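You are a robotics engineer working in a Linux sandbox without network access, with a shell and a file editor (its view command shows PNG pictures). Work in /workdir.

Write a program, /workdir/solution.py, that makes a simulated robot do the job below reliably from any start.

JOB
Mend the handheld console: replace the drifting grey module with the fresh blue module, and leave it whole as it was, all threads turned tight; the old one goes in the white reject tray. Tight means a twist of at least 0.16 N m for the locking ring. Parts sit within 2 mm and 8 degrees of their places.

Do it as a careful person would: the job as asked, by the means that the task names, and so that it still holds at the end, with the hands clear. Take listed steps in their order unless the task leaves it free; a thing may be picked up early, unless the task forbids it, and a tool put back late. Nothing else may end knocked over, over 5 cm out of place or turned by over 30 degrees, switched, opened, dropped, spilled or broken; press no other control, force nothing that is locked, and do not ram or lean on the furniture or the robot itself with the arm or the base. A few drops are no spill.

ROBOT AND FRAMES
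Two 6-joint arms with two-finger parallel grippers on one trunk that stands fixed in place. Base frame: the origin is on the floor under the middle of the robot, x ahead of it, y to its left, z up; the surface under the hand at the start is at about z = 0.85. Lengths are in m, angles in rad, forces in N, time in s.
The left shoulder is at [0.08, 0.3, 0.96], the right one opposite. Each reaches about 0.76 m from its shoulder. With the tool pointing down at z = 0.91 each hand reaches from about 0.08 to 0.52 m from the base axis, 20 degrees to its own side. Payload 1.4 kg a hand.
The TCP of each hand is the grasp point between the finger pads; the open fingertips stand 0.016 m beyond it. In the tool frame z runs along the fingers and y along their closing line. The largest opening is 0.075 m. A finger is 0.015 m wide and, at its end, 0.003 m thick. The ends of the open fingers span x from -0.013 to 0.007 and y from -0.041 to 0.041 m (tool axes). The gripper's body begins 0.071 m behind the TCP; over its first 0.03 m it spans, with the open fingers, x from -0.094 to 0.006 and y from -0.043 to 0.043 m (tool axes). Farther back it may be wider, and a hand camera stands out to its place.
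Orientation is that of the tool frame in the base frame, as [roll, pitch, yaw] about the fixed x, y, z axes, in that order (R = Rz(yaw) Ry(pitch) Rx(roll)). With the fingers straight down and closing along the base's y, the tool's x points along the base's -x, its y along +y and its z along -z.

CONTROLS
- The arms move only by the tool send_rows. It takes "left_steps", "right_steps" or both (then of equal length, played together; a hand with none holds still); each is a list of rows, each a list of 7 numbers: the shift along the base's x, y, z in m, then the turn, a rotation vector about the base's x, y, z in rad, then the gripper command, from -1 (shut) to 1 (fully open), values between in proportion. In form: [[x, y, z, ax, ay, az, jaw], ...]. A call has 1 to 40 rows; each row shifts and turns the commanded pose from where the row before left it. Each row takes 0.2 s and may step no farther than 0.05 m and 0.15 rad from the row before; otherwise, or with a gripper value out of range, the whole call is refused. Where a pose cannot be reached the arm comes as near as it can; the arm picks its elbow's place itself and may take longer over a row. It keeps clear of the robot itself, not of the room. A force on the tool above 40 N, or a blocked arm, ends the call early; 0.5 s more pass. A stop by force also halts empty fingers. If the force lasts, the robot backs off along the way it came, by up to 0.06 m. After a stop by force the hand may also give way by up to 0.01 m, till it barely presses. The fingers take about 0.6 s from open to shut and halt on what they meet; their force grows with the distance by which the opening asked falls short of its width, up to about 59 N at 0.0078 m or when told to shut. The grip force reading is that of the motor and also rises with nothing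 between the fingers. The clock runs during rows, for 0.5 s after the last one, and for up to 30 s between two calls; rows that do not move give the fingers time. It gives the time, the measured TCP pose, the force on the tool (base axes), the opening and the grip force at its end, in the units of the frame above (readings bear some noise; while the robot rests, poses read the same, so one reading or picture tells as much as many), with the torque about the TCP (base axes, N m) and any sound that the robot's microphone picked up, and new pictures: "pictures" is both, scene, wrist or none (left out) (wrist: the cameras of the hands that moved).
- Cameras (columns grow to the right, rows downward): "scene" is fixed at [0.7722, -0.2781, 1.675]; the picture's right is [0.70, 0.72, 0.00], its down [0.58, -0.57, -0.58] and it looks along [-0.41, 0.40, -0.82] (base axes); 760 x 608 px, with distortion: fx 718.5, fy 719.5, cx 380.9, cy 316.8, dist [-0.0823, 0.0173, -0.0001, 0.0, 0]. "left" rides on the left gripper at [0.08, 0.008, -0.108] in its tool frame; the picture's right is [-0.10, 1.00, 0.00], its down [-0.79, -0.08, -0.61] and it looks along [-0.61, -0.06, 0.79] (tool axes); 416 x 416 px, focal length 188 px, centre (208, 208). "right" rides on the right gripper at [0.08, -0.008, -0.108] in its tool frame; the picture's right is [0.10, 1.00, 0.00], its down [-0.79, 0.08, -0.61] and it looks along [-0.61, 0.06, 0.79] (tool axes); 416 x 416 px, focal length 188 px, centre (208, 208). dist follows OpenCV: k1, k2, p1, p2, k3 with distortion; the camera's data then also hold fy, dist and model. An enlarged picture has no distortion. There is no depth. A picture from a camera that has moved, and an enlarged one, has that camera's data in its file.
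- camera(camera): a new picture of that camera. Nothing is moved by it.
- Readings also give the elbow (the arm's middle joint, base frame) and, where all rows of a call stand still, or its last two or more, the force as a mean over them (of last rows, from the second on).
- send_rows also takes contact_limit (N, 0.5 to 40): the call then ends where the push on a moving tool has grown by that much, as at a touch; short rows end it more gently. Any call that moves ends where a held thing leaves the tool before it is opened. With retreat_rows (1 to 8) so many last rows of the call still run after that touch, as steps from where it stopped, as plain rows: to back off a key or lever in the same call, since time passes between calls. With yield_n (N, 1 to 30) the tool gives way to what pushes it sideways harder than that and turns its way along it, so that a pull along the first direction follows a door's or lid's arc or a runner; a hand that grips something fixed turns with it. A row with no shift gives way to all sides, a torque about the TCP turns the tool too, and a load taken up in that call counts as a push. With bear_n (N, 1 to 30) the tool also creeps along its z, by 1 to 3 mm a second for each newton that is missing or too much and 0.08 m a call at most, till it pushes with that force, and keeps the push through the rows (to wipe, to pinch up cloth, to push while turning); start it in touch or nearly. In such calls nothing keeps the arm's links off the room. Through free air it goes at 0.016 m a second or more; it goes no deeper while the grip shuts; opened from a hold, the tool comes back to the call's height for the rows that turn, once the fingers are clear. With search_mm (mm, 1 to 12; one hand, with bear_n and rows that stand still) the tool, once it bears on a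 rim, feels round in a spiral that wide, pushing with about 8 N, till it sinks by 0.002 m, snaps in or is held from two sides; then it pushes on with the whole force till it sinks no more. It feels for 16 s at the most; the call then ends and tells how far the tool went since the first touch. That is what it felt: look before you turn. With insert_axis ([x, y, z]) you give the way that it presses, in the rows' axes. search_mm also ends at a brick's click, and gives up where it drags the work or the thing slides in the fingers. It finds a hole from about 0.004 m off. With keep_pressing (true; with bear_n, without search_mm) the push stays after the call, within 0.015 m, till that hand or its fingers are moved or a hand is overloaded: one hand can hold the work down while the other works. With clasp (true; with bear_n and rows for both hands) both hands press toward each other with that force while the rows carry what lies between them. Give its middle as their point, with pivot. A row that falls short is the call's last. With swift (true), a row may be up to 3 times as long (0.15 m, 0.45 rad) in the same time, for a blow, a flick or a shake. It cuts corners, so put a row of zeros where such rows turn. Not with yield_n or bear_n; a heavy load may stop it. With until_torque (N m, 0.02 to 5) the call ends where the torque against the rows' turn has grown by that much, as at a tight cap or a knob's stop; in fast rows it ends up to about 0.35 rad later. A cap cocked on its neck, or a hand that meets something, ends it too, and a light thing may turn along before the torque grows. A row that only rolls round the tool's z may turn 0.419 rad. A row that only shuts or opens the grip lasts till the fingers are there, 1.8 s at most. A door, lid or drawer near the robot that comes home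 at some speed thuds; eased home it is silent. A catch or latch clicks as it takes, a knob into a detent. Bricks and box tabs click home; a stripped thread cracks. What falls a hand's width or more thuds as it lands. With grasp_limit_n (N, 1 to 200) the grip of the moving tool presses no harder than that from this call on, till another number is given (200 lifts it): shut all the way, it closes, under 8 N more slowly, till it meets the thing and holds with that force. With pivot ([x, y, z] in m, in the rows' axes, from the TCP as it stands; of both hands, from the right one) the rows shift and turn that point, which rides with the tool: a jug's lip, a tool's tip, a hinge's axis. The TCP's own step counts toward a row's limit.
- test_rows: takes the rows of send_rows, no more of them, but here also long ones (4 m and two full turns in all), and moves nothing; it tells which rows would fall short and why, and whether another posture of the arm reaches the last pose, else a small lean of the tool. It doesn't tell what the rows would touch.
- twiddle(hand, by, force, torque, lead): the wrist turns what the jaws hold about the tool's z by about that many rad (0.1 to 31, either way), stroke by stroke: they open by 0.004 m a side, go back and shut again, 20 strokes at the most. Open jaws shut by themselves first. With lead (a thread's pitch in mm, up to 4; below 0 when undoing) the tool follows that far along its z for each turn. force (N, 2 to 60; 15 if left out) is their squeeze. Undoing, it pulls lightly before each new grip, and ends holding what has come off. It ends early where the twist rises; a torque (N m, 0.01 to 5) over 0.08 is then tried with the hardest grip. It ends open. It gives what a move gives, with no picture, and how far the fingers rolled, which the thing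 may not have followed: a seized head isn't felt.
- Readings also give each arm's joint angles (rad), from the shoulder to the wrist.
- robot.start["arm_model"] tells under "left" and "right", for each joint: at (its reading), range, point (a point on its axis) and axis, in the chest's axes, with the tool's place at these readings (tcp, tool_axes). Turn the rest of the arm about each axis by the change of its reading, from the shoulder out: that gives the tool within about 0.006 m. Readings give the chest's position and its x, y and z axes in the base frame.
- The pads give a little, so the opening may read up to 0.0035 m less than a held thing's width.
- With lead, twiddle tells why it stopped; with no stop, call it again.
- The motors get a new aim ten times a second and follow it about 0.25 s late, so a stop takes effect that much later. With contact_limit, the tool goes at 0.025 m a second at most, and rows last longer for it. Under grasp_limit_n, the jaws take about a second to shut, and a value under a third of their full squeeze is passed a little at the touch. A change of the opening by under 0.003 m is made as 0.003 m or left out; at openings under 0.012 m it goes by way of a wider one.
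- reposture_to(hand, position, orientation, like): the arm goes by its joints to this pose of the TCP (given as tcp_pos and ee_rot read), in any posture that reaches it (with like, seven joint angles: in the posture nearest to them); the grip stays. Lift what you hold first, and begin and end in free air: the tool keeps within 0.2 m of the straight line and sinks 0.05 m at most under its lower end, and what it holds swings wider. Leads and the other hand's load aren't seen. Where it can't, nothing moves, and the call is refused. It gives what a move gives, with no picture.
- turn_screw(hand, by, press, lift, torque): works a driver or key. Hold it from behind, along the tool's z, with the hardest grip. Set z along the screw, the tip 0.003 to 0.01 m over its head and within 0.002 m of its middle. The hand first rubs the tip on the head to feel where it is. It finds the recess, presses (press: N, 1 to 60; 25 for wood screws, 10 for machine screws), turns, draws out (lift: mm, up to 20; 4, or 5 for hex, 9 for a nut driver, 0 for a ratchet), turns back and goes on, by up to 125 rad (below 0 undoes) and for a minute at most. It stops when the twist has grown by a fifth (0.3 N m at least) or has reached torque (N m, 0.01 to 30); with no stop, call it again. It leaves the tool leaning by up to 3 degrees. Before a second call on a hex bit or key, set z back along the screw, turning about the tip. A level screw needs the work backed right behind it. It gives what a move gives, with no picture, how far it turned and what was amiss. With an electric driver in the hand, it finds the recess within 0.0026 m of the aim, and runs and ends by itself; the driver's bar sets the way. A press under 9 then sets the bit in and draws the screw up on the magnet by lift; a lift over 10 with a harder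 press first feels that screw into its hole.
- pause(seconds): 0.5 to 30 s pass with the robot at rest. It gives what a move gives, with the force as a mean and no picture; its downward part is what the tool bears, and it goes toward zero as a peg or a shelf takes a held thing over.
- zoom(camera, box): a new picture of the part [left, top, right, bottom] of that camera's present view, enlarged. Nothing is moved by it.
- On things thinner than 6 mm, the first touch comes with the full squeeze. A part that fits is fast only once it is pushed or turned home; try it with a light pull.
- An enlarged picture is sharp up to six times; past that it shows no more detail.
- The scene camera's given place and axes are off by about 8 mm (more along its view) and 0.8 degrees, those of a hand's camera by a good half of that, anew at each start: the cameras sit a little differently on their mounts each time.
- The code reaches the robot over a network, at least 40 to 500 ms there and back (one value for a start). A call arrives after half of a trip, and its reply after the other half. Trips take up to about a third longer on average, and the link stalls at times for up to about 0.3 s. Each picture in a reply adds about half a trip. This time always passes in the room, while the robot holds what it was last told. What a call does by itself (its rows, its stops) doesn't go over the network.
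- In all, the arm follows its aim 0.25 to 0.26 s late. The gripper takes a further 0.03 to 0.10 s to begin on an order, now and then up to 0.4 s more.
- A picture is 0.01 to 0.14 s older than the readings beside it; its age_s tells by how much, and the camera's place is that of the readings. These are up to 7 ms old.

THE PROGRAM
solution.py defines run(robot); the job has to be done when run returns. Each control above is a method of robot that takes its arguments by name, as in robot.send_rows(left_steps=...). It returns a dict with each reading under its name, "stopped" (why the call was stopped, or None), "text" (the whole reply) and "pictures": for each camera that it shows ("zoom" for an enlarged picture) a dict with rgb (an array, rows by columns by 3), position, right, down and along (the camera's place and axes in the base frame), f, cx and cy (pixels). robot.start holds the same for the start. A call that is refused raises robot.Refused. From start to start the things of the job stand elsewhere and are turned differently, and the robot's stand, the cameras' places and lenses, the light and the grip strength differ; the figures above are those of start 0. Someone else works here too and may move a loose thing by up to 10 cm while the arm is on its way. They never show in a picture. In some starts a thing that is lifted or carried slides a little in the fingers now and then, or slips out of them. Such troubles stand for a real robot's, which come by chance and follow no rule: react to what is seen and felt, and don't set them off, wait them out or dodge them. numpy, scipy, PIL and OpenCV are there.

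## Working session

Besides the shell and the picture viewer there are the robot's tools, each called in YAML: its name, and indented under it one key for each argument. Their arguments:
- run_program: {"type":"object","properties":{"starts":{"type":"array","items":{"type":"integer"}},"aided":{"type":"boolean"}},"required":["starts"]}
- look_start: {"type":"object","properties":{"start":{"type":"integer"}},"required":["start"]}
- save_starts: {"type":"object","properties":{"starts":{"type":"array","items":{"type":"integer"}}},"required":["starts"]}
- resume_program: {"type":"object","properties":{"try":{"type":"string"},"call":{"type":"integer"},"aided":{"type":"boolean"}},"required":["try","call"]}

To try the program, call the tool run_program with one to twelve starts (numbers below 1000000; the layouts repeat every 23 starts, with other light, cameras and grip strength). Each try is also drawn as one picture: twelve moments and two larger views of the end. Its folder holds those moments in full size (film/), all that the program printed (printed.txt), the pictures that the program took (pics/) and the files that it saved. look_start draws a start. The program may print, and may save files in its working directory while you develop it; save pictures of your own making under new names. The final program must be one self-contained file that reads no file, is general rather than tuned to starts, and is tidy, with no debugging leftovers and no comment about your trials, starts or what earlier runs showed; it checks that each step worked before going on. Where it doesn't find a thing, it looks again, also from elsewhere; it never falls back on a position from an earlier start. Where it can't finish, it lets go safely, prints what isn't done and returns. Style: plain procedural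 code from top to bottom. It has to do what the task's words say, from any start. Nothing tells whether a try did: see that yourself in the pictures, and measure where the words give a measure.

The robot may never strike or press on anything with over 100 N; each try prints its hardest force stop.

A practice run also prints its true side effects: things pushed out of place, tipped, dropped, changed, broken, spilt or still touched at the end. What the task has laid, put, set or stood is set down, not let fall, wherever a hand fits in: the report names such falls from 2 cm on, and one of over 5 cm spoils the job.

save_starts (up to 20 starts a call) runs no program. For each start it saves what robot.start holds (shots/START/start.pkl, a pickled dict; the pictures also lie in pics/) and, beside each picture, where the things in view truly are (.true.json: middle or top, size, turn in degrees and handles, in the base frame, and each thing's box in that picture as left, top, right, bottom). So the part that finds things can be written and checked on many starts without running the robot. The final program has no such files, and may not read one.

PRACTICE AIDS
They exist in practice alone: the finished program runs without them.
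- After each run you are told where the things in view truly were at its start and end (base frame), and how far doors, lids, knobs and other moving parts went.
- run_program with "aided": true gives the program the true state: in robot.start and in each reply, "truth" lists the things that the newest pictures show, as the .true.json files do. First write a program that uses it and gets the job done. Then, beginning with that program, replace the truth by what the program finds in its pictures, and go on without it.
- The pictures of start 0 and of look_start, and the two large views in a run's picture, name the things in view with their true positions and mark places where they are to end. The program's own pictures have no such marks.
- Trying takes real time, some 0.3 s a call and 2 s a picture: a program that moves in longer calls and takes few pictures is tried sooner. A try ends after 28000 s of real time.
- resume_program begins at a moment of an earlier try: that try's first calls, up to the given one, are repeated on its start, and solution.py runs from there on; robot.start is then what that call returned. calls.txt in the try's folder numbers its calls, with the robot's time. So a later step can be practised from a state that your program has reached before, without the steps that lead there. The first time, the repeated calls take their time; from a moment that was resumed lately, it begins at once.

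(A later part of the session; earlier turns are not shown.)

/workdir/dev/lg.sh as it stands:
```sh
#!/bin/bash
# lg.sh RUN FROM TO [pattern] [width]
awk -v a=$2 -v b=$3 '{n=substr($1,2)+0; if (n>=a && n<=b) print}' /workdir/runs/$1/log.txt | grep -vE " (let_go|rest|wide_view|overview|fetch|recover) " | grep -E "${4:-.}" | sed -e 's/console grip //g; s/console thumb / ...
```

```bash
cd /workdir; dev/lg.sh 077_start66 204 222 . 230; awk '$1>=174 && $1<=218' runs/077_start66/forces.txt | cut -c1-150; grep -l "passed its limit" runs/0[4-7]*/log.txt; grep -B8 "passed its limit" runs/0[67]*_start94/log.txt | cut -c1-220
```

```text
[204 429] rec#48 lockingring q=0.91 (341.0 382.3 848.4 | 0.5 0.7 4.3) d(0.0 -1.4 -1.3 | 0.5 0.8 3.7)
[204 429] note_place locking ring (341.0 382.3 848.4 | 0.5 0.7 4.3) | locking ring [342, 383, 858] y-35.0 t0
[204 429] locate locking ring True (341.0 382.3 848.4 | 0.0 0.0 4.3) | locking ring [342, 383, 858] y-35.0 t0
[206 433] move l pads [340.7 382.3 861.4] w 63.8 F -1.1 err (-0.2 -0.0 -0.0 | -0.1 0.5 0.2)
[207 435] take_hold l pads [340.7 382.4 861.3] w 44.0 F 0.0
[208 436] move l pads [342.8 383.9 878.6] w 44.0 F -0.5 err (2.0 1.4 2.3 | 0.3 -0.7 -0.1)
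[209 436] fit#49 lockingring q=0.83 (343.7 383.4 865.7 | 0.7 -0.4 4.9) d(0.9 -0.5 0.1 | 0.6 -0.2 0.4)
[209 436] see_in_hand True l pads [342.8 383.9 878.6] w 44.0 F -0.5 part (343.7 383.4 865.7 | 0.7 -0.4 4.9) hold (-0.8 0.7 12.9 | -0.6 -13.8 -0.3) | locking ring [344, 384, 876] y-35.0 t1
[210 442] carry l pads [430.9 107.9 907.3] w 44.0 F -4.1 part (431.6 107.2 894.4 | -0.0 0.2 0.9) err (0.4 1.8 0.4 | -0.0 0.2 0.3)
[210 442] hold_console r pads [418. -8.8 870.7] w 0.0 F 16.7
[211 442] fit#50 lockingring q=0.82 (431.4 107.2 894.2 | -0.0 0.2 1.0) d(-0.2 -0.0 -0.2 | -0.0 -0.1 0.1)
[211 442] see_in_hand True l pads [430.9 107.9 907.3] w 44.0 F -4.1 part (431.4 107.2 894.2 | -0.0 0.2 1.0) hold (-0.5 0.8 13.2 | -0.6 -13.7 -0.4) | locking ring [431, 109, 902] y-39.0 t0
[212 442] fit#51 shape15 q=0.99 (431.4 106.4 864.1 | 0.1 0.1 0.5) d(0.3 1.0 0.1 | 0.1 0.1 -0.1)
[212 442] look_at_console (431.4 106.4 864.1 | 0.0 0.0 0.5) cover [421, 429, 860] y-90.0 t0; cap [439, 318, 859] y-90.0 t0; console [420, 17, 873] y-90.0 t0
[213 445] move l pads [428.5 106.3 887.5] w 44.0 F 1.3 err (0.4 -0.9 -1.4 | 0.1 -0.0 0.1)
[214 448] >> stopped in row 9 (right hand): the force on the tool passed its limit at 40 N (the readings are from after the stop); the commanded pose is now the measured one stopped in row 9 (right hand): the force on the tool pas
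[214 448] !! TROUBLE in slide_in : stopped in row 9 (right hand): the force on the tool passed its limit at 40 N (the readings are from after the stop); the commanded pose is now the measured one | blue module [431, 107, 875] y-90
[216 451] draw_up r pads [419.4 -5.8 903.3] w 15.0 F -0.5
[217 456] travel r pads [ 358.9 -320.2 959.8] w 15.0 F -0.5 err (-1.1 -0.1 -0.2 | -0.6 0.0 0.4)
[219 459] draw_up l pads [427.9 106.4 906.1] w 43.7 F 0.7 part (429.6 105.7 893.1 | 0.0 -5.0 0.2)
[220 461] carry l pads [430.5 106.9 908.2] w 43.7 F -0.3 part (431.1 106.2 895.0 | 0.3 -0.1 0.3) err (-0.3 -0.2 0.9 | 0.3 -0.1 -0.2)
[221 465] travel r pads [420.7 -11.4 917. ] w 0.0 F -1.0 err (0.3 -1.7 -1.1 | -0.3 0.2 -0.1)
[222 465] fit#52 RIGHT_GRIP q=0.97 (431.7 -75.3 864.4 | 0.2 0.2 1.2) d(-1.4 0.3 0.3 | 0.2 0.2 0.7)
[222 465] look_at_console (431.4 106.4 864.1 | 0.0 0.0 0.5) cover [421, 429, 860] y-90.0 t0; cap [439, 318, 859] y-90.0 t0; console [419, 17, 873] y-89.0 t0
174 369.2 l 9 l F[0.4, 0.3, 1.1] T[-0.02, -0.04, 0.04] w17.7 g50 r F[-0.1, -0.4, 0.5] T[0.09, -0.03, 0.0] w0.0 g34
175 370.4 l 2 l F[0.2, 0.8, 1.4] T[-0.02, -0.09, 0.03] w17.7 g50 r F[-0.6, -0.3, 0.3] T[0.08, 0.01, -0.02] w0.0 g35
176 372.2 l 5 l F[0.5, 0.1, 1.4] T[0.0, 0.07, 0.01] w17.7 g50 r F[-1.1, -0.2, 0.3] T[0.09, -0.01, 0.01] w0.0 g35
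177 373.6 r 2 l F[0.1, 0.3, 0.0] T[0.0, 0.02, 0.02] w17.7 g49 r F[2.9, 0.8, 1.8] T[-0.01, 0.07, -0.01] w15.0 g0
178 375.6 r 6 l F[0.4, -0.7, 0.8] T[0.0, 0.0, -0.02] w17.7 g50 r F[-3.2, -1.9, -0.9] T[0.02, -0.04, -0.02] w15.0 g0
179 380.2 r 19 l F[0.2, 0.1, 0.3] T[0.03, 0.03, -0.03] w17.7 g50 r F[-1.7, 0.1, 0.4] T[0.06, -0.03, 0.0] w15.0 g0
180 383.0 l 10 l F[-3.0, 2.1, -0.9] T[0.0, 0.0, -0.03] w17.7 g51 r F[-1.7, 0.9, -1.2] T[0.0, 0.0, 0.0] w15.0 g0
181 387.8 r 20 l F[-3.2, 1.5, -1.5] T[0.01, -0.02, 0.0] w17.7 g50 r F[0.7, -0.4, -0.6] T[0.03, -0.04, 0.02] w0.0 g38
183 389.9 r 4 l F[-1.8, 0.9, -1.8] T[-0.02, -0.02, 0.0] w17.7 g50 r F[-1.7, -1.6, -0.2] T[0.0, -0.04, 0.0] w0.0 g39
184 392.1 r 7 l F[-1.9, 0.5, -0.9] T[-0.03, -0.03, -0.03] w17.7 g49 r F[1.9, 0.6, 2.7] T[-0.07, 0.04, 0.0] w0.0 g38
185 394.5 r 8 l F[-2.4, 1.3, -1.2] T[-0.05, -0.03, 0.01] w17.7 g50 r F[-0.7, -1.4, 17.7] T[0.08, 0.14, 0.09] w0.0 g39
188 397.8 l 7 l F[-0.4, -0.8, 1.4] T[0.03, 0.07, 0.04] w17.7 g50 r F[1.6, 1.1, 17.3] T[0.0, 0.17, 0.04] w0.0 g39
189 404.3 l 28 l F[1.0, 0.4, 2.3] T[-0.03, 0.0, 0.02] w17.7 g50 r F[0.8, 0.1, 17.1] T[0.01, 0.17, 0.07] w0.0 g38
190 406.8 l 9 l F[0.7, -0.2, 23.7] T[-0.12, -0.54, 0.03] w17.7 g50 r F[-0.5, -0.8, 17.4] T[0.04, 0.17, 0.0] w0.0 g38
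191 409.9 l 11 l F[0.2, -0.3, 0.0] T[0.09, 0.01, 0.01] w17.7 g50 r F[-0.2, -1.0, 16.8] T[0.0, 0.14, 0.02] w0.0 g39
192 411.3 l 2 l F[-1.7, 0.4, -0.2] T[-0.02, -0.01, -0.03] w40.8 g0 r F[-0.1, -0.2, 16.7] T[0.04, 0.14, 0.05] w0.0 g38
193 413.0 l 5 l F[1.6, -1.4, 0.2] T[-0.01, 0.0, 0.03] w40.8 g0 r F[-0.3, -1.1, 17.0] T[0.05, 0.21, 0.06] w0.0 g39
194 417.4 l 18 l F[0.4, 0.4, -0.3] T[0.03, -0.01, 0.01] w74.7 g0 r F[0.6, -0.4, 17.0] T[0.03, 0.18, 0.04] w0.0 g38
197 419.8 l 2 l F[0.8, -1.4, -0.6] T[0.02, -0.04, 0.0] w74.7 g0 r F[-0.4, -0.7, 17.1] T[0.01, 0.21, 0.06] w0.0 g39
198 421.6 l 5 l F[-0.1, -0.8, -0.7] T[0.01, 0.01, 0.01] w74.7 g0 r F[-0.5, -0.4, 17.8] T[0.04, 0.16, 0.03] w0.0 g38
199 423.4 l 5 l F[-3.2, -0.2, -2.9] T[-0.07, -0.06, 0.03] w74.7 g0 r F[0.7, -0.4, 17.0] T[-0.03, 0.19, 0.02] w0.0 g39
200 425.3 l 5 l F[-0.9, -1.5, -0.8] T[0.04, -0.01, -0.01] w74.7 g0 r F[-0.2, 0.8, 16.4] T[0.08, 0.11, 0.02] w0.0 g39
203 429.0 l 10 l F[-3.1, -0.7, -3.1] T[-0.03, -0.09, -0.02] w74.7 g0 r F[0.0, -1.0, 16.3] T[0.0, 0.19, 0.07] w0.0 g39
205 431.0 l 2 l F[0.4, -0.5, -0.7] T[-0.01, 0.03, 0.01] w63.8 g0 r F[-0.1, -1.5, 15.7] T[0.04, 0.15, 0.03] w0.0 g38
206 433.2 l 7 l F[-0.9, 0.1, -1.1] T[-0.02, 0.0, -0.03] w63.8 g0 r F[0.2, -0.4, 17.8] T[0.06, 0.15, 0.04] w0.0 g38
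207 435.0 l 2 l F[0.9, -0.4, 0.0] T[0.0, 0.05, 0.01] w44.0 g50 r F[0.5, -0.3, 16.6] T[0.04, 0.19, 0.04] w0.0 g39
208 436.4 l 3 l F[-1.6, -0.2, -0.5] T[0.02, -0.04, 0.01] w44.0 g50 r F[-0.1, -0.3, 16.2] T[0.06, 0.16, 0.03] w0.0 g39
210 442.1 l 22 l F[-3.5, 1.4, -4.1] T[-0.02, -0.03, -0.01] w44.0 g50 r F[0.4, -1.1, 16.7] T[0.04, 0.19, 0.05] w0.0 g38
213 445.2 l 6 l F[2.8, -1.8, 1.3] T[-0.02, 0.03, 0.01] w44.0 g50 r F[1.0, -0.4, 17.1] T[0.1, 0.14, 0.05] w0.0 g38
214 447.7 l 28 l F[-1.5, 0.0, -0.7] T[0.0, -0.03, -0.02] w44.0 g50 r F[1.6, -0.3, 0.5] T[0.07, -0.03, 0.0] w0.0 g2
215 449.2 r 2 l F[-1.1, 0.9, -0.9] T[-0.01, -0.01, -0.02] w43.7 g49 r F[2.5, 0.2, 1.9] T[-0.01, 0.09, -0.03] w15.0 g0
216 451.1 r 6 l F[-1.2, 0.7, -0.7] T[-0.01, 0.03, -0.03] w43.7 g49 r F[-3.8, -2.2, -0.5] T[0.03, -0.09, 0.01] w15.0 g0
217 455.9 r 20 l F[-0.2, -0.8, -1.0] T[0.02, 0.02, -0.01] w43.7 g49 r F[-0.5, 0.0, -0.5] T[0.01, 0.01, 0.01] w15.0 g0
218 457.1 l 2 l F[-0.2, -0.2, -0.1] T[-0.04, 0.02, -0.02] w43.7 g49 r F[-0.8, 0.3, -0.5] T[0.0, 0.01, 0.0] w15.0 g0
runs/045_start10/log.txt
runs/057_start4/log.txt
runs/058_start0/log.txt
runs/058_start7/log.txt
runs/068_start94/log.txt
runs/077_start66/log.txt
runs/068_start94/log.txt-[197 393] fetch ['left', 'locking ring'] None
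runs/068_start94/log.txt-[198 398] carry l pads [492.7 111.6 907.4] w 44.4 F 1.8 part (494.1 110.4 894.2 | 0.2 0.0 -0.4) err (1.3 1.4 -0.1 | 0.2 0.0 0.1)
runs/068_start94/log.txt-[198 398] hold_console r pads [476.4  -8.6 869.7] w 0.0 F 16.6
runs/068_start94/log.txt-[199 398]   fit#45 lockingring q=0.83 (494.1 110.5 894.2 | 0.4 0.1 -0.8) d(0.1 0.0 -0.0 | 0.2 0.1 -0.4)
runs/068_start94/log.txt-[199 398] see_in_hand True l pads [492.7 111.6 907.4] w 44.4 F 1.8 part (494.1 110.5 894.2 | 0.4 0.1 -0.8) hold (-1.5 1.2 13.2 | -0.8 -20.1 1.1) | locking ring [482, 112, 902] y-30.0 t0
runs/068_start94/log.txt-[200 398]   fit#46 shape15 q=0.95 (490.7 110.3 864.5 | 0.1 0.1 0.0) d(-2.1 1.2 0.2 | 0.1 0.1 0.6)
runs/068_start94/log.txt-[200 398] look_at_console (490.7 110.3 864.5 | 0.0 0.0 0.0) console grip cover [476, 427, 860] y-90.0 t0; console thumb cap [493, 318, 859] y-90.0 t0; handheld console [468, 21, 873] y-89.0 t0
runs/068_start94/log.txt-[201 401] move l pads [485.7 111.9 889. ] w 44.4 F 0.3 err (-0.8 0.4 -0.1 | -0.0 -0.1 0.1)
runs/068_start94/log.txt:[202 404]    >> stopped in row 9 (right hand): the force on the tool passed its limit at 40 N (the readings are from after the stop); the commanded pose is now the measured one stopped in row 9 (
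runs/068_start94/log.txt:[202 404] !! TROUBLE in slide_in : stopped in row 9 (right hand): the force on the tool passed its limit at 40 N (the readings are from after the stop); the commanded pose is now the measured one
```

```bash
cd /workdir; ls dev dev/src; wc -l dev/src/*; cat dev/src/80_run.py
```

```text
dev:
a1.py
a3.py
a4.py
base0.py
base1.py
build.sh
c1.py
cal1.py
cal10.py
cal11.py
cal12.py
cal2.pkl
cal2.py
cal3.py
cal4.py
cal5.py
cal6.py
cal7.py
cal8.pkl
cal8.py
cal9.py
chk.sh
drop.py
e1.py
e2.py
e3.py
e4.py
e5.py
e6.py
ed.py
f1.py
f2.py
final_074.py
fit.py
fm.py
full.py
kin.py
lab.py
lg.sh
mont.py
mounts.pkl
ortho.py
overlay.py
overlay_v1.py
plot.py
q1.py
q2.py
r1.py
shove.py
shove2.py
src
src_042
src_048
src_053
src_059
src_061
src_065
src_066
src_067
src_068
src_073
src_v1
tab.py
vis0.py
w.py
x1.py
x10.py
x11.py
x12.py
x13.py
x14.py
x2.py
x2_head.txt
x3.py
x4.py
x5.py
x6.py
x7.py
x8.py
x9.py
xlib.py
y1.py
z1.py
z2.py
z3.py
z4.py

dev/src:
10_geom.py
20_solids.py
25_parts.py
30_fit.py
40_arm.py
50_look.py
60_handle.py
70_parts.py
80_run.py
   83 dev/src/10_geom.py
   38 dev/src/20_solids.py
   56 dev/src/25_parts.py
  228 dev/src/30_fit.py
  239 dev/src/40_arm.py
  277 dev/src/50_look.py
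  468 dev/src/60_handle.py
  219 dev/src/70_parts.py
   67 dev/src/80_run.py
 1675 total
# ---------------------------------------------------------------- the job

def recover(arm):
    """After a step has gone wrong: keep a loose part that is still in the fingers, else open them and draw back."""
    name = arm["holds"]
    if name:
        set_fingers(arm, 0)
        if not gripping(arm, name):
            places[name] = carried(arm)
            seated.discard(name)
            lost.add(name)
            fallen.add(name)
        elif name not in seated or height_over_seat(arm) > 0.012:
            seated.discard(name)
            if arm["adrift"]:
                draw_up(arm, 0.025)
            return
    if not arm["presses"]:
        let_go(arm, max(arm["opening"], arm["width"] + 0.015))
        rest(arm)


def persist(step, *arguments):
    """Do a step, trying again where it goes wrong."""
    for attempt in range(TRIES):
        try:
            for arm in list(arms.values())[::(-1) ** (attempt + 1)] if attempt else ():
                recover(arm)
            return step(*arguments)
        except Exception:
            if attempt == TRIES - 1:
                raise


TRIES = 10
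STEPS = [("find the console", find_console),
         *((f"take off the {name}", take_off, name) for name in (CAP, COVER, RING, OLD)),
         ("put the grey module in the reject tray", reject_old_module),
         *((f"put on the {name}", put_on, name) for name in (NEW, RING)),
         ("tighten the locking ring", tighten),
         *((f"put on the {name}", put_on, name) for name in (COVER, CAP)),
         ("see that the grey module is still in the reject tray", reject_old_module)]


def withdraw(arm):
    """Lay down what the hand still holds, and take the hand out of the way."""
    recover(arm)
    if arm["holds"]:
        lay_aside(arm)
    rest(arm)


def run(robot):
    arms.update(left=new_arm(robot, "left"), right=new_arm(robot, "right"))
    seated.update((CAP, COVER, RING, OLD))
    lost.add(NEW)
    for number, (_, *step) in enumerate(STEPS):
        try:
            persist(*step)
        except Exception as trouble:
            print(f"Stopped because {trouble}. Not done:", "; ".join(words for words, *_ in STEPS[number:]))
            break
    for arm in arms.values():
        try:
            persist(withdraw, arm)
        except Exception as trouble:
            print(f"The {arm['name']} hand is not clear, because {trouble}.")
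```

```bash
cd /workdir; cat dev/src/70_parts.py
```

```text
# ---------------------------------------------------------------- taking the console apart

def reach_for(arm, name):
    """Shut the fingers on a part that sits on the console."""
    hold = next((hold for bend in (1.0, 0.8, 0.55) for hold in holds(name)
                 if can_hold(arm, hold, [seat(name)], bend)), None)
    if hold is None:
        raise Trouble(f"the {name} is out of reach")
    travel(arm, hover(seat(name) @ hold), opening=WIDEST)
    look_at_console(arm)
    places[name] = seat(name)
    take_hold(arm, name, hold, clearance(name))


def pull(arm, name, lifts):
    """Pull upward, harder each time. Tells whether the part has come away."""
    start, height = arm["aim"], tool(arm)[2, 3]
    for lift in lifts:
        play(arm, line(arm, arm["aim"], raised(arm, start, lift), 0.004))
        if tool(arm)[2, 3] - height > 0.45 * lift:
            seated.discard(name)
            return True
    play(arm, ramp(arm["aim"], start, 4))
    return False


def about_socket(arm, angle):
    return places["console"] @ frame(turn=UP * angle) @ inv(arm["load"])


def stroke_ends(arm):
    """The least and the greatest angle about the socket at which the hand can hold the ring."""
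    angles = [angle for angle in np.arange(-55, 36, 5) * DEG
              if joints_for(arm, above(about_socket(arm, angle), 0.01), 0.04, 0.5) is not None]
    return min(angles), max(angles)


def swing(arm, first, last, pace, rise=0.0):
    """Turn the hand about the socket's axis, from one angle to another."""
    angles = np.linspace(first, last, int(abs(last - first) / pace) + 2)
    path = [reach(arm, above(about_socket(arm, angle), rise)) for angle in angles]
    play(arm, [within_range(arm, b + FRICTION * np.tanh((b - a) / (0.02 * pace))) for a, b in zip(path, path[1:])])


def new_grip(arm, first, last):
    """Let go of the ring, turn back above the console's edges and take hold again."""
    set_fingers(arm, clearance(RING))
    lead(arm, above(about_socket(arm, first), 0.01))
    swing(arm, first, last, 0.12, 0.01)
    lower(arm, about_socket(arm, last), clearance(RING))
    set_fingers(arm, 0)
    if not gripping(arm, RING):
        raise Trouble("the fingers did not shut on the locking ring")


def unscrew(arm):
    low, high = stroke_ends(arm)
    for stroke in range(12):
        new_grip(arm, high if stroke else 0, low)
        swing(arm, low, high, 0.12 if stroke else 0.06)
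        if stroke > 2 and pull(arm, RING, [0.018]):
            return True
    return False


def take_off(name):
    """Take a part off the console and lay it on the table."""
    left = arms["left"]
    if name not in spots:
        spots[name] = bare_spots(left, name)
    if name in lost:
        search(name)
    if name in seated:
        hold_console(23)
        reach_for(left, name)
        if not (unscrew(left) if name == RING else pull(left, name, (0.03, 0.042, 0.054, 0.066, 0.08))):
            raise Trouble(f"the {name} did not come off")
    elif name in fallen:
        fetch(left, name, spots[name][0])
    if left["holds"]:
        lay_aside(left)


def in_reject_tray():
    """Look whether the grey module lies in the reject tray."""
    def within():
        return not (OLD in lost or right["holds"]) and norm(places[OLD][:2, 3] - places["tray"][:2, 3]) < 0.03

    right = arms["right"]
    find_tray()
    if within():
        locate(right, OLD)
    return within()


def reject_old_module():
    right = arms["right"]
    if not in_reject_tray():
        fetch(right, OLD, places["tray"])
        set_down(right, places["tray"])
        if not in_reject_tray():
            raise Trouble("the grey module is not in the reject tray")


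# ---------------------------------------------------------------- putting it together

ENTRIES = {   # the edge that leads (mm), the tilt about x and y (degrees), and how far off it is first set down (mm)
    NEW: ((-10.5, 11), (-5.5, -5.5), (3, -3)),
    RING: ((-19.5, 0), (0, -5), (-1.5, 0)),
    COVER: ((-62, 27), (-3, -2), (-2, 2)),
}
ENTERED = {NEW: 3.8 * MM, RING: 3.4 * MM, COVER: 1.8 * MM, CAP: 3.8 * MM}   # no higher than this above the seat
PUSHES = {NEW: (25, 30, 34), COVER: (25, 30, 34), CAP: (13, 18, 23)}

twists = []   # the twist after each step by which the ring has been turned since it was put on


def over_seat(arm, offset):
    """The tool's pose with the held part so far from its seat."""
    return seat(arm["holds"]) @ frame(np.array(offset) * MM) @ inv(arm["load"])


def height_over_seat(arm):
    return (inv(seat(arm["holds"])) @ carried(arm))[2, 3]


def slide_in(arm):
    """Set the part down tilted and a little off, slide its low edge against its stop, and lay it flat."""
    toe, tilt, start = (np.r_[values, 0] for values in ENTRIES[arm["holds"]])
    way = apply(places["console"], -start / norm(start)) - places["console"][:3, 3]

    def pose(offset, share):
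        return (places["console"] @ frame((toe + offset) * MM, tilt * share * DEG) @ frame(-toe * MM)
                @ inv(arm["load"]))

    move(arm, pose(start + 10 * UP, 1), pace=0.008)
    work(arm, [(pose(start + 2.5 * UP, 1), 0 * UP, 6), (pose(start + 2.5 * UP, 1), -3.5 * UP, 3),
               (pose(2.5 * UP, 1), 3.6 * way - 3.5 * UP, 8), (pose(1.5 * UP, 0), 2.2 * way - 4.5 * UP, 7),
               (pose(1.5 * UP, 0), -2 * UP, 3)])


def feel_for_stick(arm):
    """Lower the cap onto the stick, and circle lightly on its tip until it drops."""
    move(arm, over_seat(arm, 10 * UP), pace=0.008)
    work(arm, [(over_seat(arm, 2.4 * UP), 0 * UP, 7), (over_seat(arm, 2.4 * UP), -UP, 2)])
    for radius in (1.5, 3, 4.5):
        if height_over_seat(arm) > ENTERED[CAP]:
            work(arm, [(over_seat(arm, [x, y, 2.4]), -UP, 1) for x, y in [*circle(radius, count=12), (0, 0)]])
    work(arm, [(over_seat(arm, UP), -2 * UP, 3)])


def push_home(arm):
    """Push straight down, harder each time. Tells whether the part snapped in, or else withstands a light pull."""
    for force in PUSHES[arm["holds"]]:
        work(arm, [(over_seat(arm, [0, 0, 0]), -force * UP, 8)])
        if arm["snapped"] or arm["push"] > 31:
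            break
    work(arm, [(over_seat(arm, [0, 0, 0]), 0 * UP, 10)])
    return arm["snapped"] or not pull(arm, arm["holds"], [0.03])


def put_on(name):
    """Fetch a part and fix it in its place on the console."""
    left = arms["left"]
    if name in seated:
        take_off(name)
    fetch(left, name, seat(name))
    for attempt in range(6):
        carry(left, above(seat(name), 0.016 if name == CAP else 0.03))
        hold_console()
        see_in_hand(left)
        look_at_console(left)
        left["snapped"] = False
        if name == CAP:
            feel_for_stick(left)
        else:
            slide_in(left)
        entered = left["snapped"] or height_over_seat(left) < ENTERED[name] + 0.25 * MM * attempt
        if entered and (name == RING or push_home(left)):
            break
    else:
        lay_aside(left)
        raise Trouble(f"the {name} did not go into its place")
    places[name] = seat(name)
    seated.add(name)
    persist(let_go, left, clearance(name))


def screw_down(arm):
    """Turn the ring in steps that get shorter as the twist grows. Tells whether it has grown well beyond the
    wrist's friction."""
    low, high = stroke_ends(arm)
    for stroke in range(11):
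        new_grip(arm, low if stroke else 0, high)
        angle = high
        while angle > low:
            growth = max(twists[-2:]) - np.median(twists) if twists else 0
            first, angle = angle, max(angle - np.interp(growth, [0.07, 0.1, 0.22], [8.2, 3.5, 1.3]) * DEG, low)
            swing(arm, first, angle, 0.05)
            twists.append(arm["twist"])
            if np.mean(twists[-2:]) - min(np.median(twists), 0.14) > 0.26:
                return True
    return False


def tighten():
    left = arms["left"]
    if RING not in seated:
        twists.clear()
        put_on(RING)
    hold_console()
    reach_for(left, RING)
    tight = screw_down(left)
    persist(let_go, left, clearance(RING))
    if not tight or len(twists) < 33:   # tight so soon means cocked on the thread
        take_off(RING)
        raise Trouble("the locking ring did not run down its thread")
```

```bash
cd /workdir; cat dev/src/60_handle.py
```

```text
# ---------------------------------------------------------------- finding loose things

LIKENESS = {   # each part's colour, the width of a view that shows it whole, and the size of its patches of colour
    CAP: ("spot", 0.05, 0.002), COVER: ("orange", 0.14, 0.025), RING: ("gold", 0.08, 0.012),
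    OLD: ("spot", 0.05, 0.002), NEW: ("blue", 0.05, 0.005),
}
ROUND = (CAP, RING)
CAP_ON_SIDE = (66, 90)   # its tilt when it lies on stem and rim, or on the rim alone
TILTS = {CAP: (25, 45, 66), COVER: (22, 42), RING: (22, 42), OLD: (25, 45, 70, 100), NEW: (25, 45, 70, 100)}
GRID = 0.002
CONSOLE_MIDDLE = frame([-0.012, -0.091, 0])
BESIDE = {CAP: (0.02, 0.3), COVER: (0, 0.41), RING: (-0.06, 0.31)}   # from the console's middle
ROOM = {CAP: (0.06, 0.08), COVER: (0.124, 0.1), RING: (0.07, 0.09), OLD: (0.06, 0.08), NEW: (0.06, 0.08)}


def seat(name):
    return places["console"] @ SEATS[name]


def middle(name, pose):
    return apply(pose, np.array(GRIPS[name][0]) * MM * [1, 1, 0.7])


def centred(name, pose):
    """The pose of a part whose middle is over this pose."""
    return pose @ frame(-middle(name, np.eye(4)) * [1, 1, 0])


def lowest(name, pose):
    return min(piece["points"][:, 2].min() for piece in placed(pose, SHAPES[name]))


def tipped(pose):
    return tilt_of(pose) > 10 * DEG


def resting(name, pose):
    """Whether a part stands on the table or in a tray, or is the cap lying there on its side."""
    lies = name == CAP and any(abs(tilt_of(pose) / DEG - tilt) < 4 for tilt in CAP_ON_SIDE)
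    return (lies or not tipped(pose)) and lowest(name, pose) < TABLE + 0.009


def known_solids(but):
    """The console and the loose parts whose places are known."""
    loose = set(places) & set(SHAPES) - seated - lost - {but}
    return (placed(places["console"], BODY + console_shape())
            + [piece for name in sorted(loose) for piece in placed(places[name], SHAPES[name])])


def match(arm, name, guesses, span, others=()):
    """Look closely for a part at these rough poses. Gives the best pose and the share of outline that matches."""
    picture = close_up(arm, middle(name, guesses[0]), LIKENESS[name][1] + span)
    firm = all(resting(name, guess) for guess in guesses)
    spread = [0.005, 0.005, 0.002, 0.02, 0.02, 0.1] if firm else [0.005] * 3 + [0.2] * 3
    others = [*fingers(arm), *others]
    pose, quality = recognise(picture, SHAPES[name], guesses, spread, others, span)
    if name == OLD and fit(picture, SHAPES[NEW], pose, spread, others)[1] > quality - 0.1:   # same shape, but blue
        quality = 0.0
    return pose, quality


def note_place(name, pose):
    places[name] = pose if tipped(pose) else upright(pose)
    lost.discard(name)
    fallen.discard(name)
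    if tipped(pose) or not resting(name, pose):
        fallen.add(name)


def locate(arm, name):
    """Check that a loose part is about where it should be, and correct its place."""
    others = known_solids(name)
    pose, quality = match(arm, name, [places[name]], 0.015, others)
    if quality < 0.8:
        rival, score = match(arm, name, resting_poses(name, middle(name, places[name])), 0.02, others)
        if score > max(quality + 0.15, 0.8):
            note_place(name, rival)
            raise Trouble(f"the {name} did not lie as expected")
    if quality < 0.6:
        lost.add(name)
        raise Trouble(f"the {name} was not where it should be")
    note_place(name, pose)


def table_map(arm, picture):
    """A grid of points on the table beside the console, and which of them are seen to be bare."""
    xs, ys = np.meshgrid(np.arange(-0.13, 0.13, GRID), np.arange(-0.25, 0.5, GRID), indexing="ij")
    points = apply(upright(places["console"] @ CONSOLE_MIDDLE, TABLE), np.stack([xs, ys, 0 * xs], -1))
    pixels = project(picture, points).astype(np.float32) - 0.5
    seen = ((pixels > 2) & (pixels < [picture["smooth"].shape[1] - 2, project(picture, pads(arm))[1] - 8])).all(2)
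    seen &= (np.abs(xs) > 0.052) | (np.abs(ys) > 0.12)
    for name in set(places) & set(SHAPES) - seated - lost:
        seen &= norm(points - places[name][:3, 3], axis=2) > min(LIKENESS[name][1] / 3, 0.025)
    if not seen.any():
        raise Trouble("no bare table was seen")
    top = np.log(cv2.GaussianBlur(cv2.remap(picture["smooth"], pixels, None, cv2.INTER_LINEAR), (0, 0), 1) + 20)
    change = top - np.median(top[seen], axis=0)
    light = change.mean(2)
    return points, seen & (np.abs(light) < 0.55) & (norm(change - light[..., None], axis=2) < 0.15)


def bare_spots(arm, name):
    """Poses on the table at which this hand can lay a part, the best first. Modules go before the console, midway
    between the arms, and the other parts beside it."""
    centre = places["console"] @ CONSOLE_MIDDLE
    wishes = [apply(centre, [*BESIDE[name], 0])] if name in BESIDE else []
    for wish in wishes + [apply(centre, [-0.09, 0, 0]) * [1, 0, 1], apply(centre, [-0.05, 0.25, 0])]:
        points, bare = table_map(arm, survey(arm, wish))
        sizes = [tuple(int((side + extra) / GRID) | 1 for side in ROOM[name][::-1]) for extra in (0, 0.05)]
        near, far = (cv2.boxFilter(np.float32(bare), -1, size, borderType=cv2.BORDER_CONSTANT)[::5, ::5]
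                     for size in sizes)
        points, far = points[::5, ::5][near > 0.985], far[near > 0.985]
        poses = [centred(name, frame(point, centre[:3, :3]))
                 for point in points[np.argsort(norm((points - wish)[:, :2], axis=1) - 0.15 * far)]]
        poses = [pose for pose in poses[:150] if any(can_hold(arm, hold, [pose], 1.0) for hold in holds(name)[:2])]
        if poses:
            return poses
    raise Trouble(f"no room was found for the {name}")


def hints(picture, name, last):
    """Spots where the picture shows something of a part's colour that is not known to be something else. Those that
    are clear and near its last place come first."""
    colour, _, blur = LIKENESS[name]
    xs, ys = np.meshgrid(np.arange(0.22, 0.64, GRID), np.arange(-0.55, 0.66, GRID))
    points = np.stack([xs, ys, 0 * xs + TABLE + 0.01], -1)
    pixels = project(picture, points).astype(np.float32) - 0.5
    likeness = cv2.remap(colour_map(picture, colour), pixels, None, cv2.INTER_LINEAR)
    likeness = cv2.GaussianBlur(likeness, (0, 0), blur / GRID)
    peaks = (likeness >= cv2.dilate(likeness, np.ones((15, 15)))) & (likeness > 0.15) & (xs < 0.62)
    peaks[peaks] = first_hit(picture, pixels[peaks], [] if name in fallen else known_solids(name))[0] < 0
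    return points[peaks][np.argsort(norm(points[peaks] - last, axis=1) - 0.4 * np.minimum(likeness[peaks], 0.4))]


def resting_poses(name, spot):
    """The poses in which a part may rest on the table at this spot."""
    ways = range(0, 360, 12)
    angles = [*product([0] if name in ROUND else ways, [0]), *product(ways, CAP_ON_SIDE if name == CAP else [])]
    poses = [frame(spot, euler(way, tilt)) @ frame(-middle(name, np.eye(4))) for way, tilt in angles]
    return [above(pose, TABLE - lowest(name, pose)) for pose in poses]


def leaning_poses(name, spot, picture):
    """The poses of a part seen at this spot that may lean on something or lie on it."""
    turns = [euler(way, tilt, spin) for tilt in (0, *TILTS[name]) for way in range(0, 360, 12)
             for spin in ([0] if name in ROUND or tilt == 0 else range(0, 360, 90))]
    return [frame(on_level(picture, project(picture, spot), TABLE + z), turn) @ frame(-middle(name, np.eye(4)))
            for z in (0.011, 0.027, 0.043) for turn in turns]


def sightings(name):
    """Close looks at what might be a part, first where it was last seen and then all over the table. Unlikely
    places and poses count for less."""
    last = middle(name, places.get(name, places["console"]))
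    for arm, picture in surveys([last] if name in places else hints(overview(), name, last)[:2]):
        if name in fallen and norm(last - seat(name)[:3, 3]) < 0.06:
            yield match(arm, name, [seat(name)], 0.01)
        found = hints(picture, name, last)[:6]
        near = (norm((found - last)[:, :2], axis=1) < 0.15) | (name not in places)
        for spot, likely in zip(found, near):
            pose, quality = match(arm, name, resting_poses(name, spot), 0.025)
            yield pose, quality - (0 if likely else 0.2)
        for spot in [*found[near][:4], last] if name in fallen else []:
            pose, quality = match(arm, name, leaning_poses(name, spot, picture), 0.025)
            yield pose, quality - 0.1


def search(name):
    """Find a loose part: take the first clear sighting, or else the best of them all."""
    best, bar = None, 0.6
    for pose, quality in sightings(name):
        if quality > bar:
            best, bar = pose, quality
        if quality > 0.8:
            break
    if best is None:
        fallen.add(name)
        raise Trouble(f"the {name} was not found")
    note_place(name, best)
    step = gap(seat(name), places[name])
    if norm(step[:3]) < 0.008 and not tipped(best) and (name in ROUND or abs(step[5]) < 0.1):
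        seated.add(name)


def trays_in(picture):
    """The whiteness and the middle of each bright patch that has the shape of a tray."""
    red, _, blue = np.moveaxis(picture["smooth"], 2, 0)
    for mask in (np.minimum(red, blue) > level for level in (125, 160, 195, 230)):
        for spot, sides, outline in patches(picture, mask, TABLE + 0.005):
            if 0.083 < sides[0] < 0.105 and 0.093 < sides[1] < 0.118:
                inside = cv2.fillConvexPoly(np.zeros(mask.shape, np.uint8), outline, 1) > 0
                area = cv2.contourArea(np.float32([on_level(picture, pixel, spot[2])[:2] for pixel in outline]))
                if inside.sum() > 1500 and mask[inside].mean() > 0.75 and area > 0.85 * sides.prod():
                    yield np.median(blue[inside] / (red[inside] + 1)), spot


def find_tray():
    """Find the reject tray: the first that is clearly white or where it was before, or else the whitest of all."""
    last = places.get("tray", places["console"] @ frame([0, -0.29, 0]))[:3, 3]
    trays = [(0.8, None)]
    for point in [last, last - [0.06, 0, 0], last + [0.06, 0, 0], *(p for p in LOOKOUTS if p[1] < 0.1)]:
        trays += [(whiteness + 0.1 * (norm(spot - last) < 0.04), spot)
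                  for whiteness, spot in trays_in(survey(arms["right"], point))]
        whiteness, spot = max(trays, key=lambda tray: tray[0])
        if whiteness > 0.92:
            break
    if spot is None:
        raise Trouble("the reject tray was not found")
    places["tray"] = frame([*spot[:2], TABLE + 0.004])


# ---------------------------------------------------------------- picking up and setting down

HOVER = 0.04
CARRY = TABLE + 0.044
GRIPS = {   # where the pads go on each part (mm), the least and the most that it reads across (mm), the squeeze (N)
    CAP: ((0, 0, 15.5), 6, 21, 20),
    COVER: ((-12, 0, 14), 50, 56, 200),
    RING: ((0, 0, 13), 39, 47, 200),
    OLD: ((0, 0, 15), 12, 24, 200),
    NEW: ((0, 0, 15), 12, 24, 200),
}
YAWS = {name: (0, 180) if name == COVER else (0, 180, 90, -90) for name in SHAPES}   # the sides it can be held by
TURNS = (0, -30, 30, -60, 60, -85, 85)


def holds(name, yaws=(0,), leans=(14, 20, 26)):
    """The tool's poses in a part's axes at which it can be held, the most upright first."""
    return [hand_at((np.array(GRIPS[name][0]) + [along, 0, 0]) * MM, hand_turn(yaw * DEG, lean * DEG))
            for along in ((0, -25, 25) if name == COVER and len(yaws) > 1 else (0,))
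            for lean in leans for yaw in yaws]


def hover(pose):
    """The tool's pose from which the open fingers go down to this one."""
    way = UP - pose[2, 1] * pose[:3, 1]
    return shifted(pose, HOVER * way / norm(way))


def can_hold(arm, hold, poses, bend, margin=0.045):
    return (all(apply(pose @ hold, HAND)[:, 2].min() > TABLE + 0.033 for pose in poses)
            and all(joints_for(arm, hand, margin, bend) is not None
                    for pose in poses for hand in (pose @ hold, hover(pose @ hold))))


def clearance(name):
    return GRIPS[name][2] * MM + 0.017


def fingertips(pose, opening):
    one = FINGERTIP + [0, opening / 2, 0]
    return apply(pose, one), apply(pose, one * [1, -1, 1])


def opening_at(name, pose, floor=TABLE):
    """The widest opening, or 0 for none, at which the fingers fit down round a loose part with the tool at pose."""
    others = known_solids(name) + snags
    for opening in clearance(name) - np.array([0, 0.006, 0.011]):
        tips = np.vstack(fingertips(pose, opening))
        gaps = [(tips @ piece["planes"][:, :3].T + piece["planes"][:, 3]).max(1).min() for piece in others]
        if min(gaps) > 0.003 and tips[:, 2].min() > floor:
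            return opening
    return 0


def gripping(arm, name):
    return GRIPS[name][1] * MM < arm["width"] < GRIPS[name][2] * MM


def see_in_hand(arm):
    """Measure how the part lies between the fingers."""
    name, guess = arm["holds"], carried(arm)
    if not gripping(arm, name):
        raise Trouble(f"the {name} is not in the fingers")
    shape = SHAPES[name]
    if name == CAP:   # rubber, so the grip squashes it
        shape = [hull("dark", piece["points"] / MM * [1, min(1, arm["width"] / 0.018), 1]) for piece in shape]
    picture = close_up(arm, middle(name, guess), LIKENESS[name][1])
    spread = [0.002] * 3 + [0.05] * 3
    pose, quality = fit(picture, shape, guess, spread, fingers(arm))
    if quality < 0.65 and not (name == CAP and name in fallen):   # a fallen cap is seen end on, and shows no tilt
        across, centre = tool(arm)[:3, 1], middle(name, guess)
        guesses = [frame(centre + UP * z, across * tip * DEG) @ shifted(guess, -centre)
                   for z in (0, -0.005) for tip in range(-24, 25, 8)]
        pose, quality = max((pose, quality), recognise(picture, shape, guesses, spread, fingers(arm), 0.008),
                            key=lambda result: result[1])
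    if quality > 0.5:
        arm["load"] = inv(tool(arm)) @ pose
    return quality > 0.5


def lower(arm, pose, opening):
    """Bring the open fingers down to a pose, and correct them while they are off it and touch nothing."""
    move(arm, pose, pace=0.008, opening=opening)
    for _ in range(3):
        if norm(gap(pose, tool(arm))[:3]) > 0.0027 and arm["push"] < 4.5:
            move(arm, pose, pace=0.002)


def take_hold(arm, name, hold, opening):
    """Lower the open fingers round a part and shut them."""
    pose = places[name] @ hold
    lower(arm, pose, opening)
    if gap(pose, tool(arm))[2] > 0.0045:
        if name not in seated:
            snags.extend(hull("mask", tips / MM + np.eye(3)[np.arange(9) % 3]) for tips in fingertips(pose, opening))
        raise Trouble(f"the fingers met something beside the {name}")
    arm["holds"], arm["load"] = name, inv(hold)
    set_fingers(arm, 0, grasp_limit_n=GRIPS[name][3])
    if not gripping(arm, name):
        raise Trouble(f"the fingers did not shut on the {name}")
    snags.clear()


def let_go(arm, opening=WIDEST):
    """Open the fingers where they are and take them up."""
    arm["holds"] = None
    set_fingers(arm, opening)
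    if pads(arm)[2] < CLEAR - 0.02:
        draw_up(arm, 0.03)


def pick_up(arm, name, hold):
    make_room(arm, places[name][:3, 3])
    travel(arm, hover(places[name] @ hold), opening=WIDEST)
    locate(arm, name)
    opening = opening_at(name, places[name] @ hold) or clearance(name) - 0.011
    set_fingers(arm, opening)
    take_hold(arm, name, hold, opening)
    if name not in fallen:
        spots[name] = [places[name], *spots.get(name, [])]
    move(arm, above(tool(arm), 0.015), pace=0.008)
    see_in_hand(arm)


def headroom(name, pose):
    """How far a part has to go up from this pose to be carried: low over the table, and higher over the stick."""
    return CARRY + 0.007 * (norm(pose[:2, 3] - places["console"][:2, 3]) < 0.03) - lowest(name, pose)


def carry(arm, pose):
    """Take the held part to a pose."""
    if norm(pose[:2, 3] - places["console"][:2, 3]) > 0.02:
        make_room(arm, pose[:3, 3])
    goal, step = reach(arm, pose @ inv(arm["load"])), gap(carried(arm), pose)
    stops = [raised(arm, joints, headroom(arm["holds"], at))
             for joints, at in ((arm["joints"], carried(arm)), (goal, pose))]
    steer(arm, (stops if norm(step[:2]) > 0.01 or norm(step[3:]) > 0.2 else []) + [goal], 0.025)
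    settle(arm)


def set_down(arm, pose):
    name = arm["holds"]
    carry(arm, above(pose, 0.012))
    see_in_hand(arm)
    lead(arm, above(pose, 0.006) @ inv(arm["load"]), above(pose, -0.004) @ inv(arm["load"]))
    if carried(arm)[2, 3] > pose[2, 3] + 0.007:
        raise Trouble(f"something was in the way of the {name}")
    places[name] = carried(arm)
    if tilt_of(pose) < 40 * DEG:
        places[name] = upright(carried(arm), lowest(name, pose))
        fallen.discard(name)
    let_go(arm, opening_at(name, tool(arm)) or clearance(name) - 0.011)
    try:
        locate(arm, name)
    except Trouble:
        fallen.add(name)
        raise


def lay_aside(arm):
    """Set the held part down on the best spot in reach, or else just below the hand. If that spot is taken, the
    next try uses another."""
    name, options = arm["holds"], spots.get(arm["holds"], [])
    poses = (spot @ frame(turn=UP * turn * DEG) for spot in options[:40] for turn in range(0, 360, 45))
    best = next((pose for pose in poses if can_hold(arm, inv(arm["load"]), [pose], 0.55)),
                above(carried(arm), TABLE - lowest(name, carried(arm))))
    options.sort(key=lambda spot: norm(spot[:2, 3] - best[:2, 3]) < 0.05)
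    set_down(arm, best)


def hold_for(arm, name, start, goal, yaws=(0,), bends=(1.0, 0.55)):
    """The hold in which this hand can take a loose part from one pose to another, or None."""
    return next((hold for bend in bends for hold in holds(name, yaws)
                 if opening_at(name, start @ hold) and can_hold(arm, hold, [start, goal], bend)), None)


def ways_to_turn(name, taker, goal, sites):
    """The hand, hold and new pose by which a part can be laid so that the taker can bring it to the goal."""
    for site in sites:
        for turn in TURNS:
            pose = frame(site[:3, 3], UP * (yaw_of(goal) + turn * DEG))
            if hold_for(taker, name, pose, goal) is not None:
                for arm in (taker, other(taker)):
                    hold = hold_for(arm, name, places[name], pose, YAWS[name])
                    if hold is not None and opening_at(name, pose @ hold):
                        yield arm, hold, pose


def ways_to_tilt(name, start, sites, tilts, rise):
    """The hand, hold and new pose by which a part that has tipped over can be laid at one of these tilts. The
    fingers take it higher than usual by rise."""
    own = euler(np.arctan2(start[1, 2], start[0, 2]) / DEG, tilt_of(start) / DEG).T @ start[:3, :3]
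    leans = sorted(range(-180, 180, 5), key=lambda lean: abs(lean - 14))
    options = [(arm, shifted(hold, start[2, :3] * rise)) for arm in arms.values()
               for hold in holds(name, YAWS[name], leans)]
    options = [(arm, hold) for arm, hold in options
               if can_hold(arm, hold, [start], 0.55, 0.1) and opening_at(name, start @ hold, lowest(name, start))]
    for tilt, site, way in product(tilts, sites, (90, -90, 45, -45, 135, -135, 0, 180)):
        pose = frame(site[:3, 3], euler(way, tilt) @ own)
        pose = above(pose, TABLE - lowest(name, pose))
        for arm, hold in options:
            if can_hold(arm, hold, [pose], 0.55, 0.1) and opening_at(name, pose @ hold):
                yield arm, hold, pose
                break


def ways_to_right(name, sites):
    """The ways to stand a part up, and then those to lay it so that it can be stood up from there."""
    start = places[name]
    steady, between = ([0], CAP_ON_SIDE[:1]) if name == CAP else ([0, 12, 24, 36], [tilt_of(start) / DEG])
    for rise in (0, 0.003, 0.006):
        yield from ways_to_tilt(name, start, sites, steady, rise)
        for way in ways_to_tilt(name, start, sites, between if tilt_of(start) > 1 else [], rise):
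            if any(ways_to_tilt(name, way[2], sites, steady, rise)):
                yield way


def move_over(name, taker, goal):
    """Turn a part where it lies, or else lay it on a bare spot."""
    way = next(ways_to_turn(name, taker, goal, [] if name in fallen else [places[name]]), None)
    if way is None:
        spots[name] = bare_spots(taker, name)
        way = next(ways_to_right(name, spots[name][:21:7]) if tipped(places[name])
                   else ways_to_turn(name, taker, goal, spots[name][::7]), None)
    if way is None:
        snags.clear()
        lost.add(name)
        raise Trouble(f"no way was found to move the {name}")
    pick_up(way[0], name, way[1])
    set_down(way[0], way[2])


def fetch(arm, name, goal):
    """Get a loose part into this hand, in a hold in which it can be brought to the goal."""
    if arm["holds"] and joints_for(arm, above(goal, 0.03) @ inv(arm["load"]), 0.03, 0.3) is not None:
        return
    for hand in arms.values():
        if hand["holds"]:
            lay_aside(hand)
    for _ in range(4):
        if name in lost:
            search(name)
        if name in seated:
            raise Trouble(f"the {name} has fallen into its place")
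        poses = [places[name]]
        if name in ROUND:
            poses = [frame(places[name][:3, 3], UP * (yaw_of(goal) + turn * DEG)) for turn in TURNS]
        for bend in () if tipped(places[name]) else (1.0, 0.55):
            for pose in poses:
                hold = hold_for(arm, name, pose, goal, bends=[bend])
                if hold is not None:
                    places[name] = pose
                    return pick_up(arm, name, hold)
        move_over(name, arm, goal)
    raise Trouble(f"the {name} could not be taken")
```

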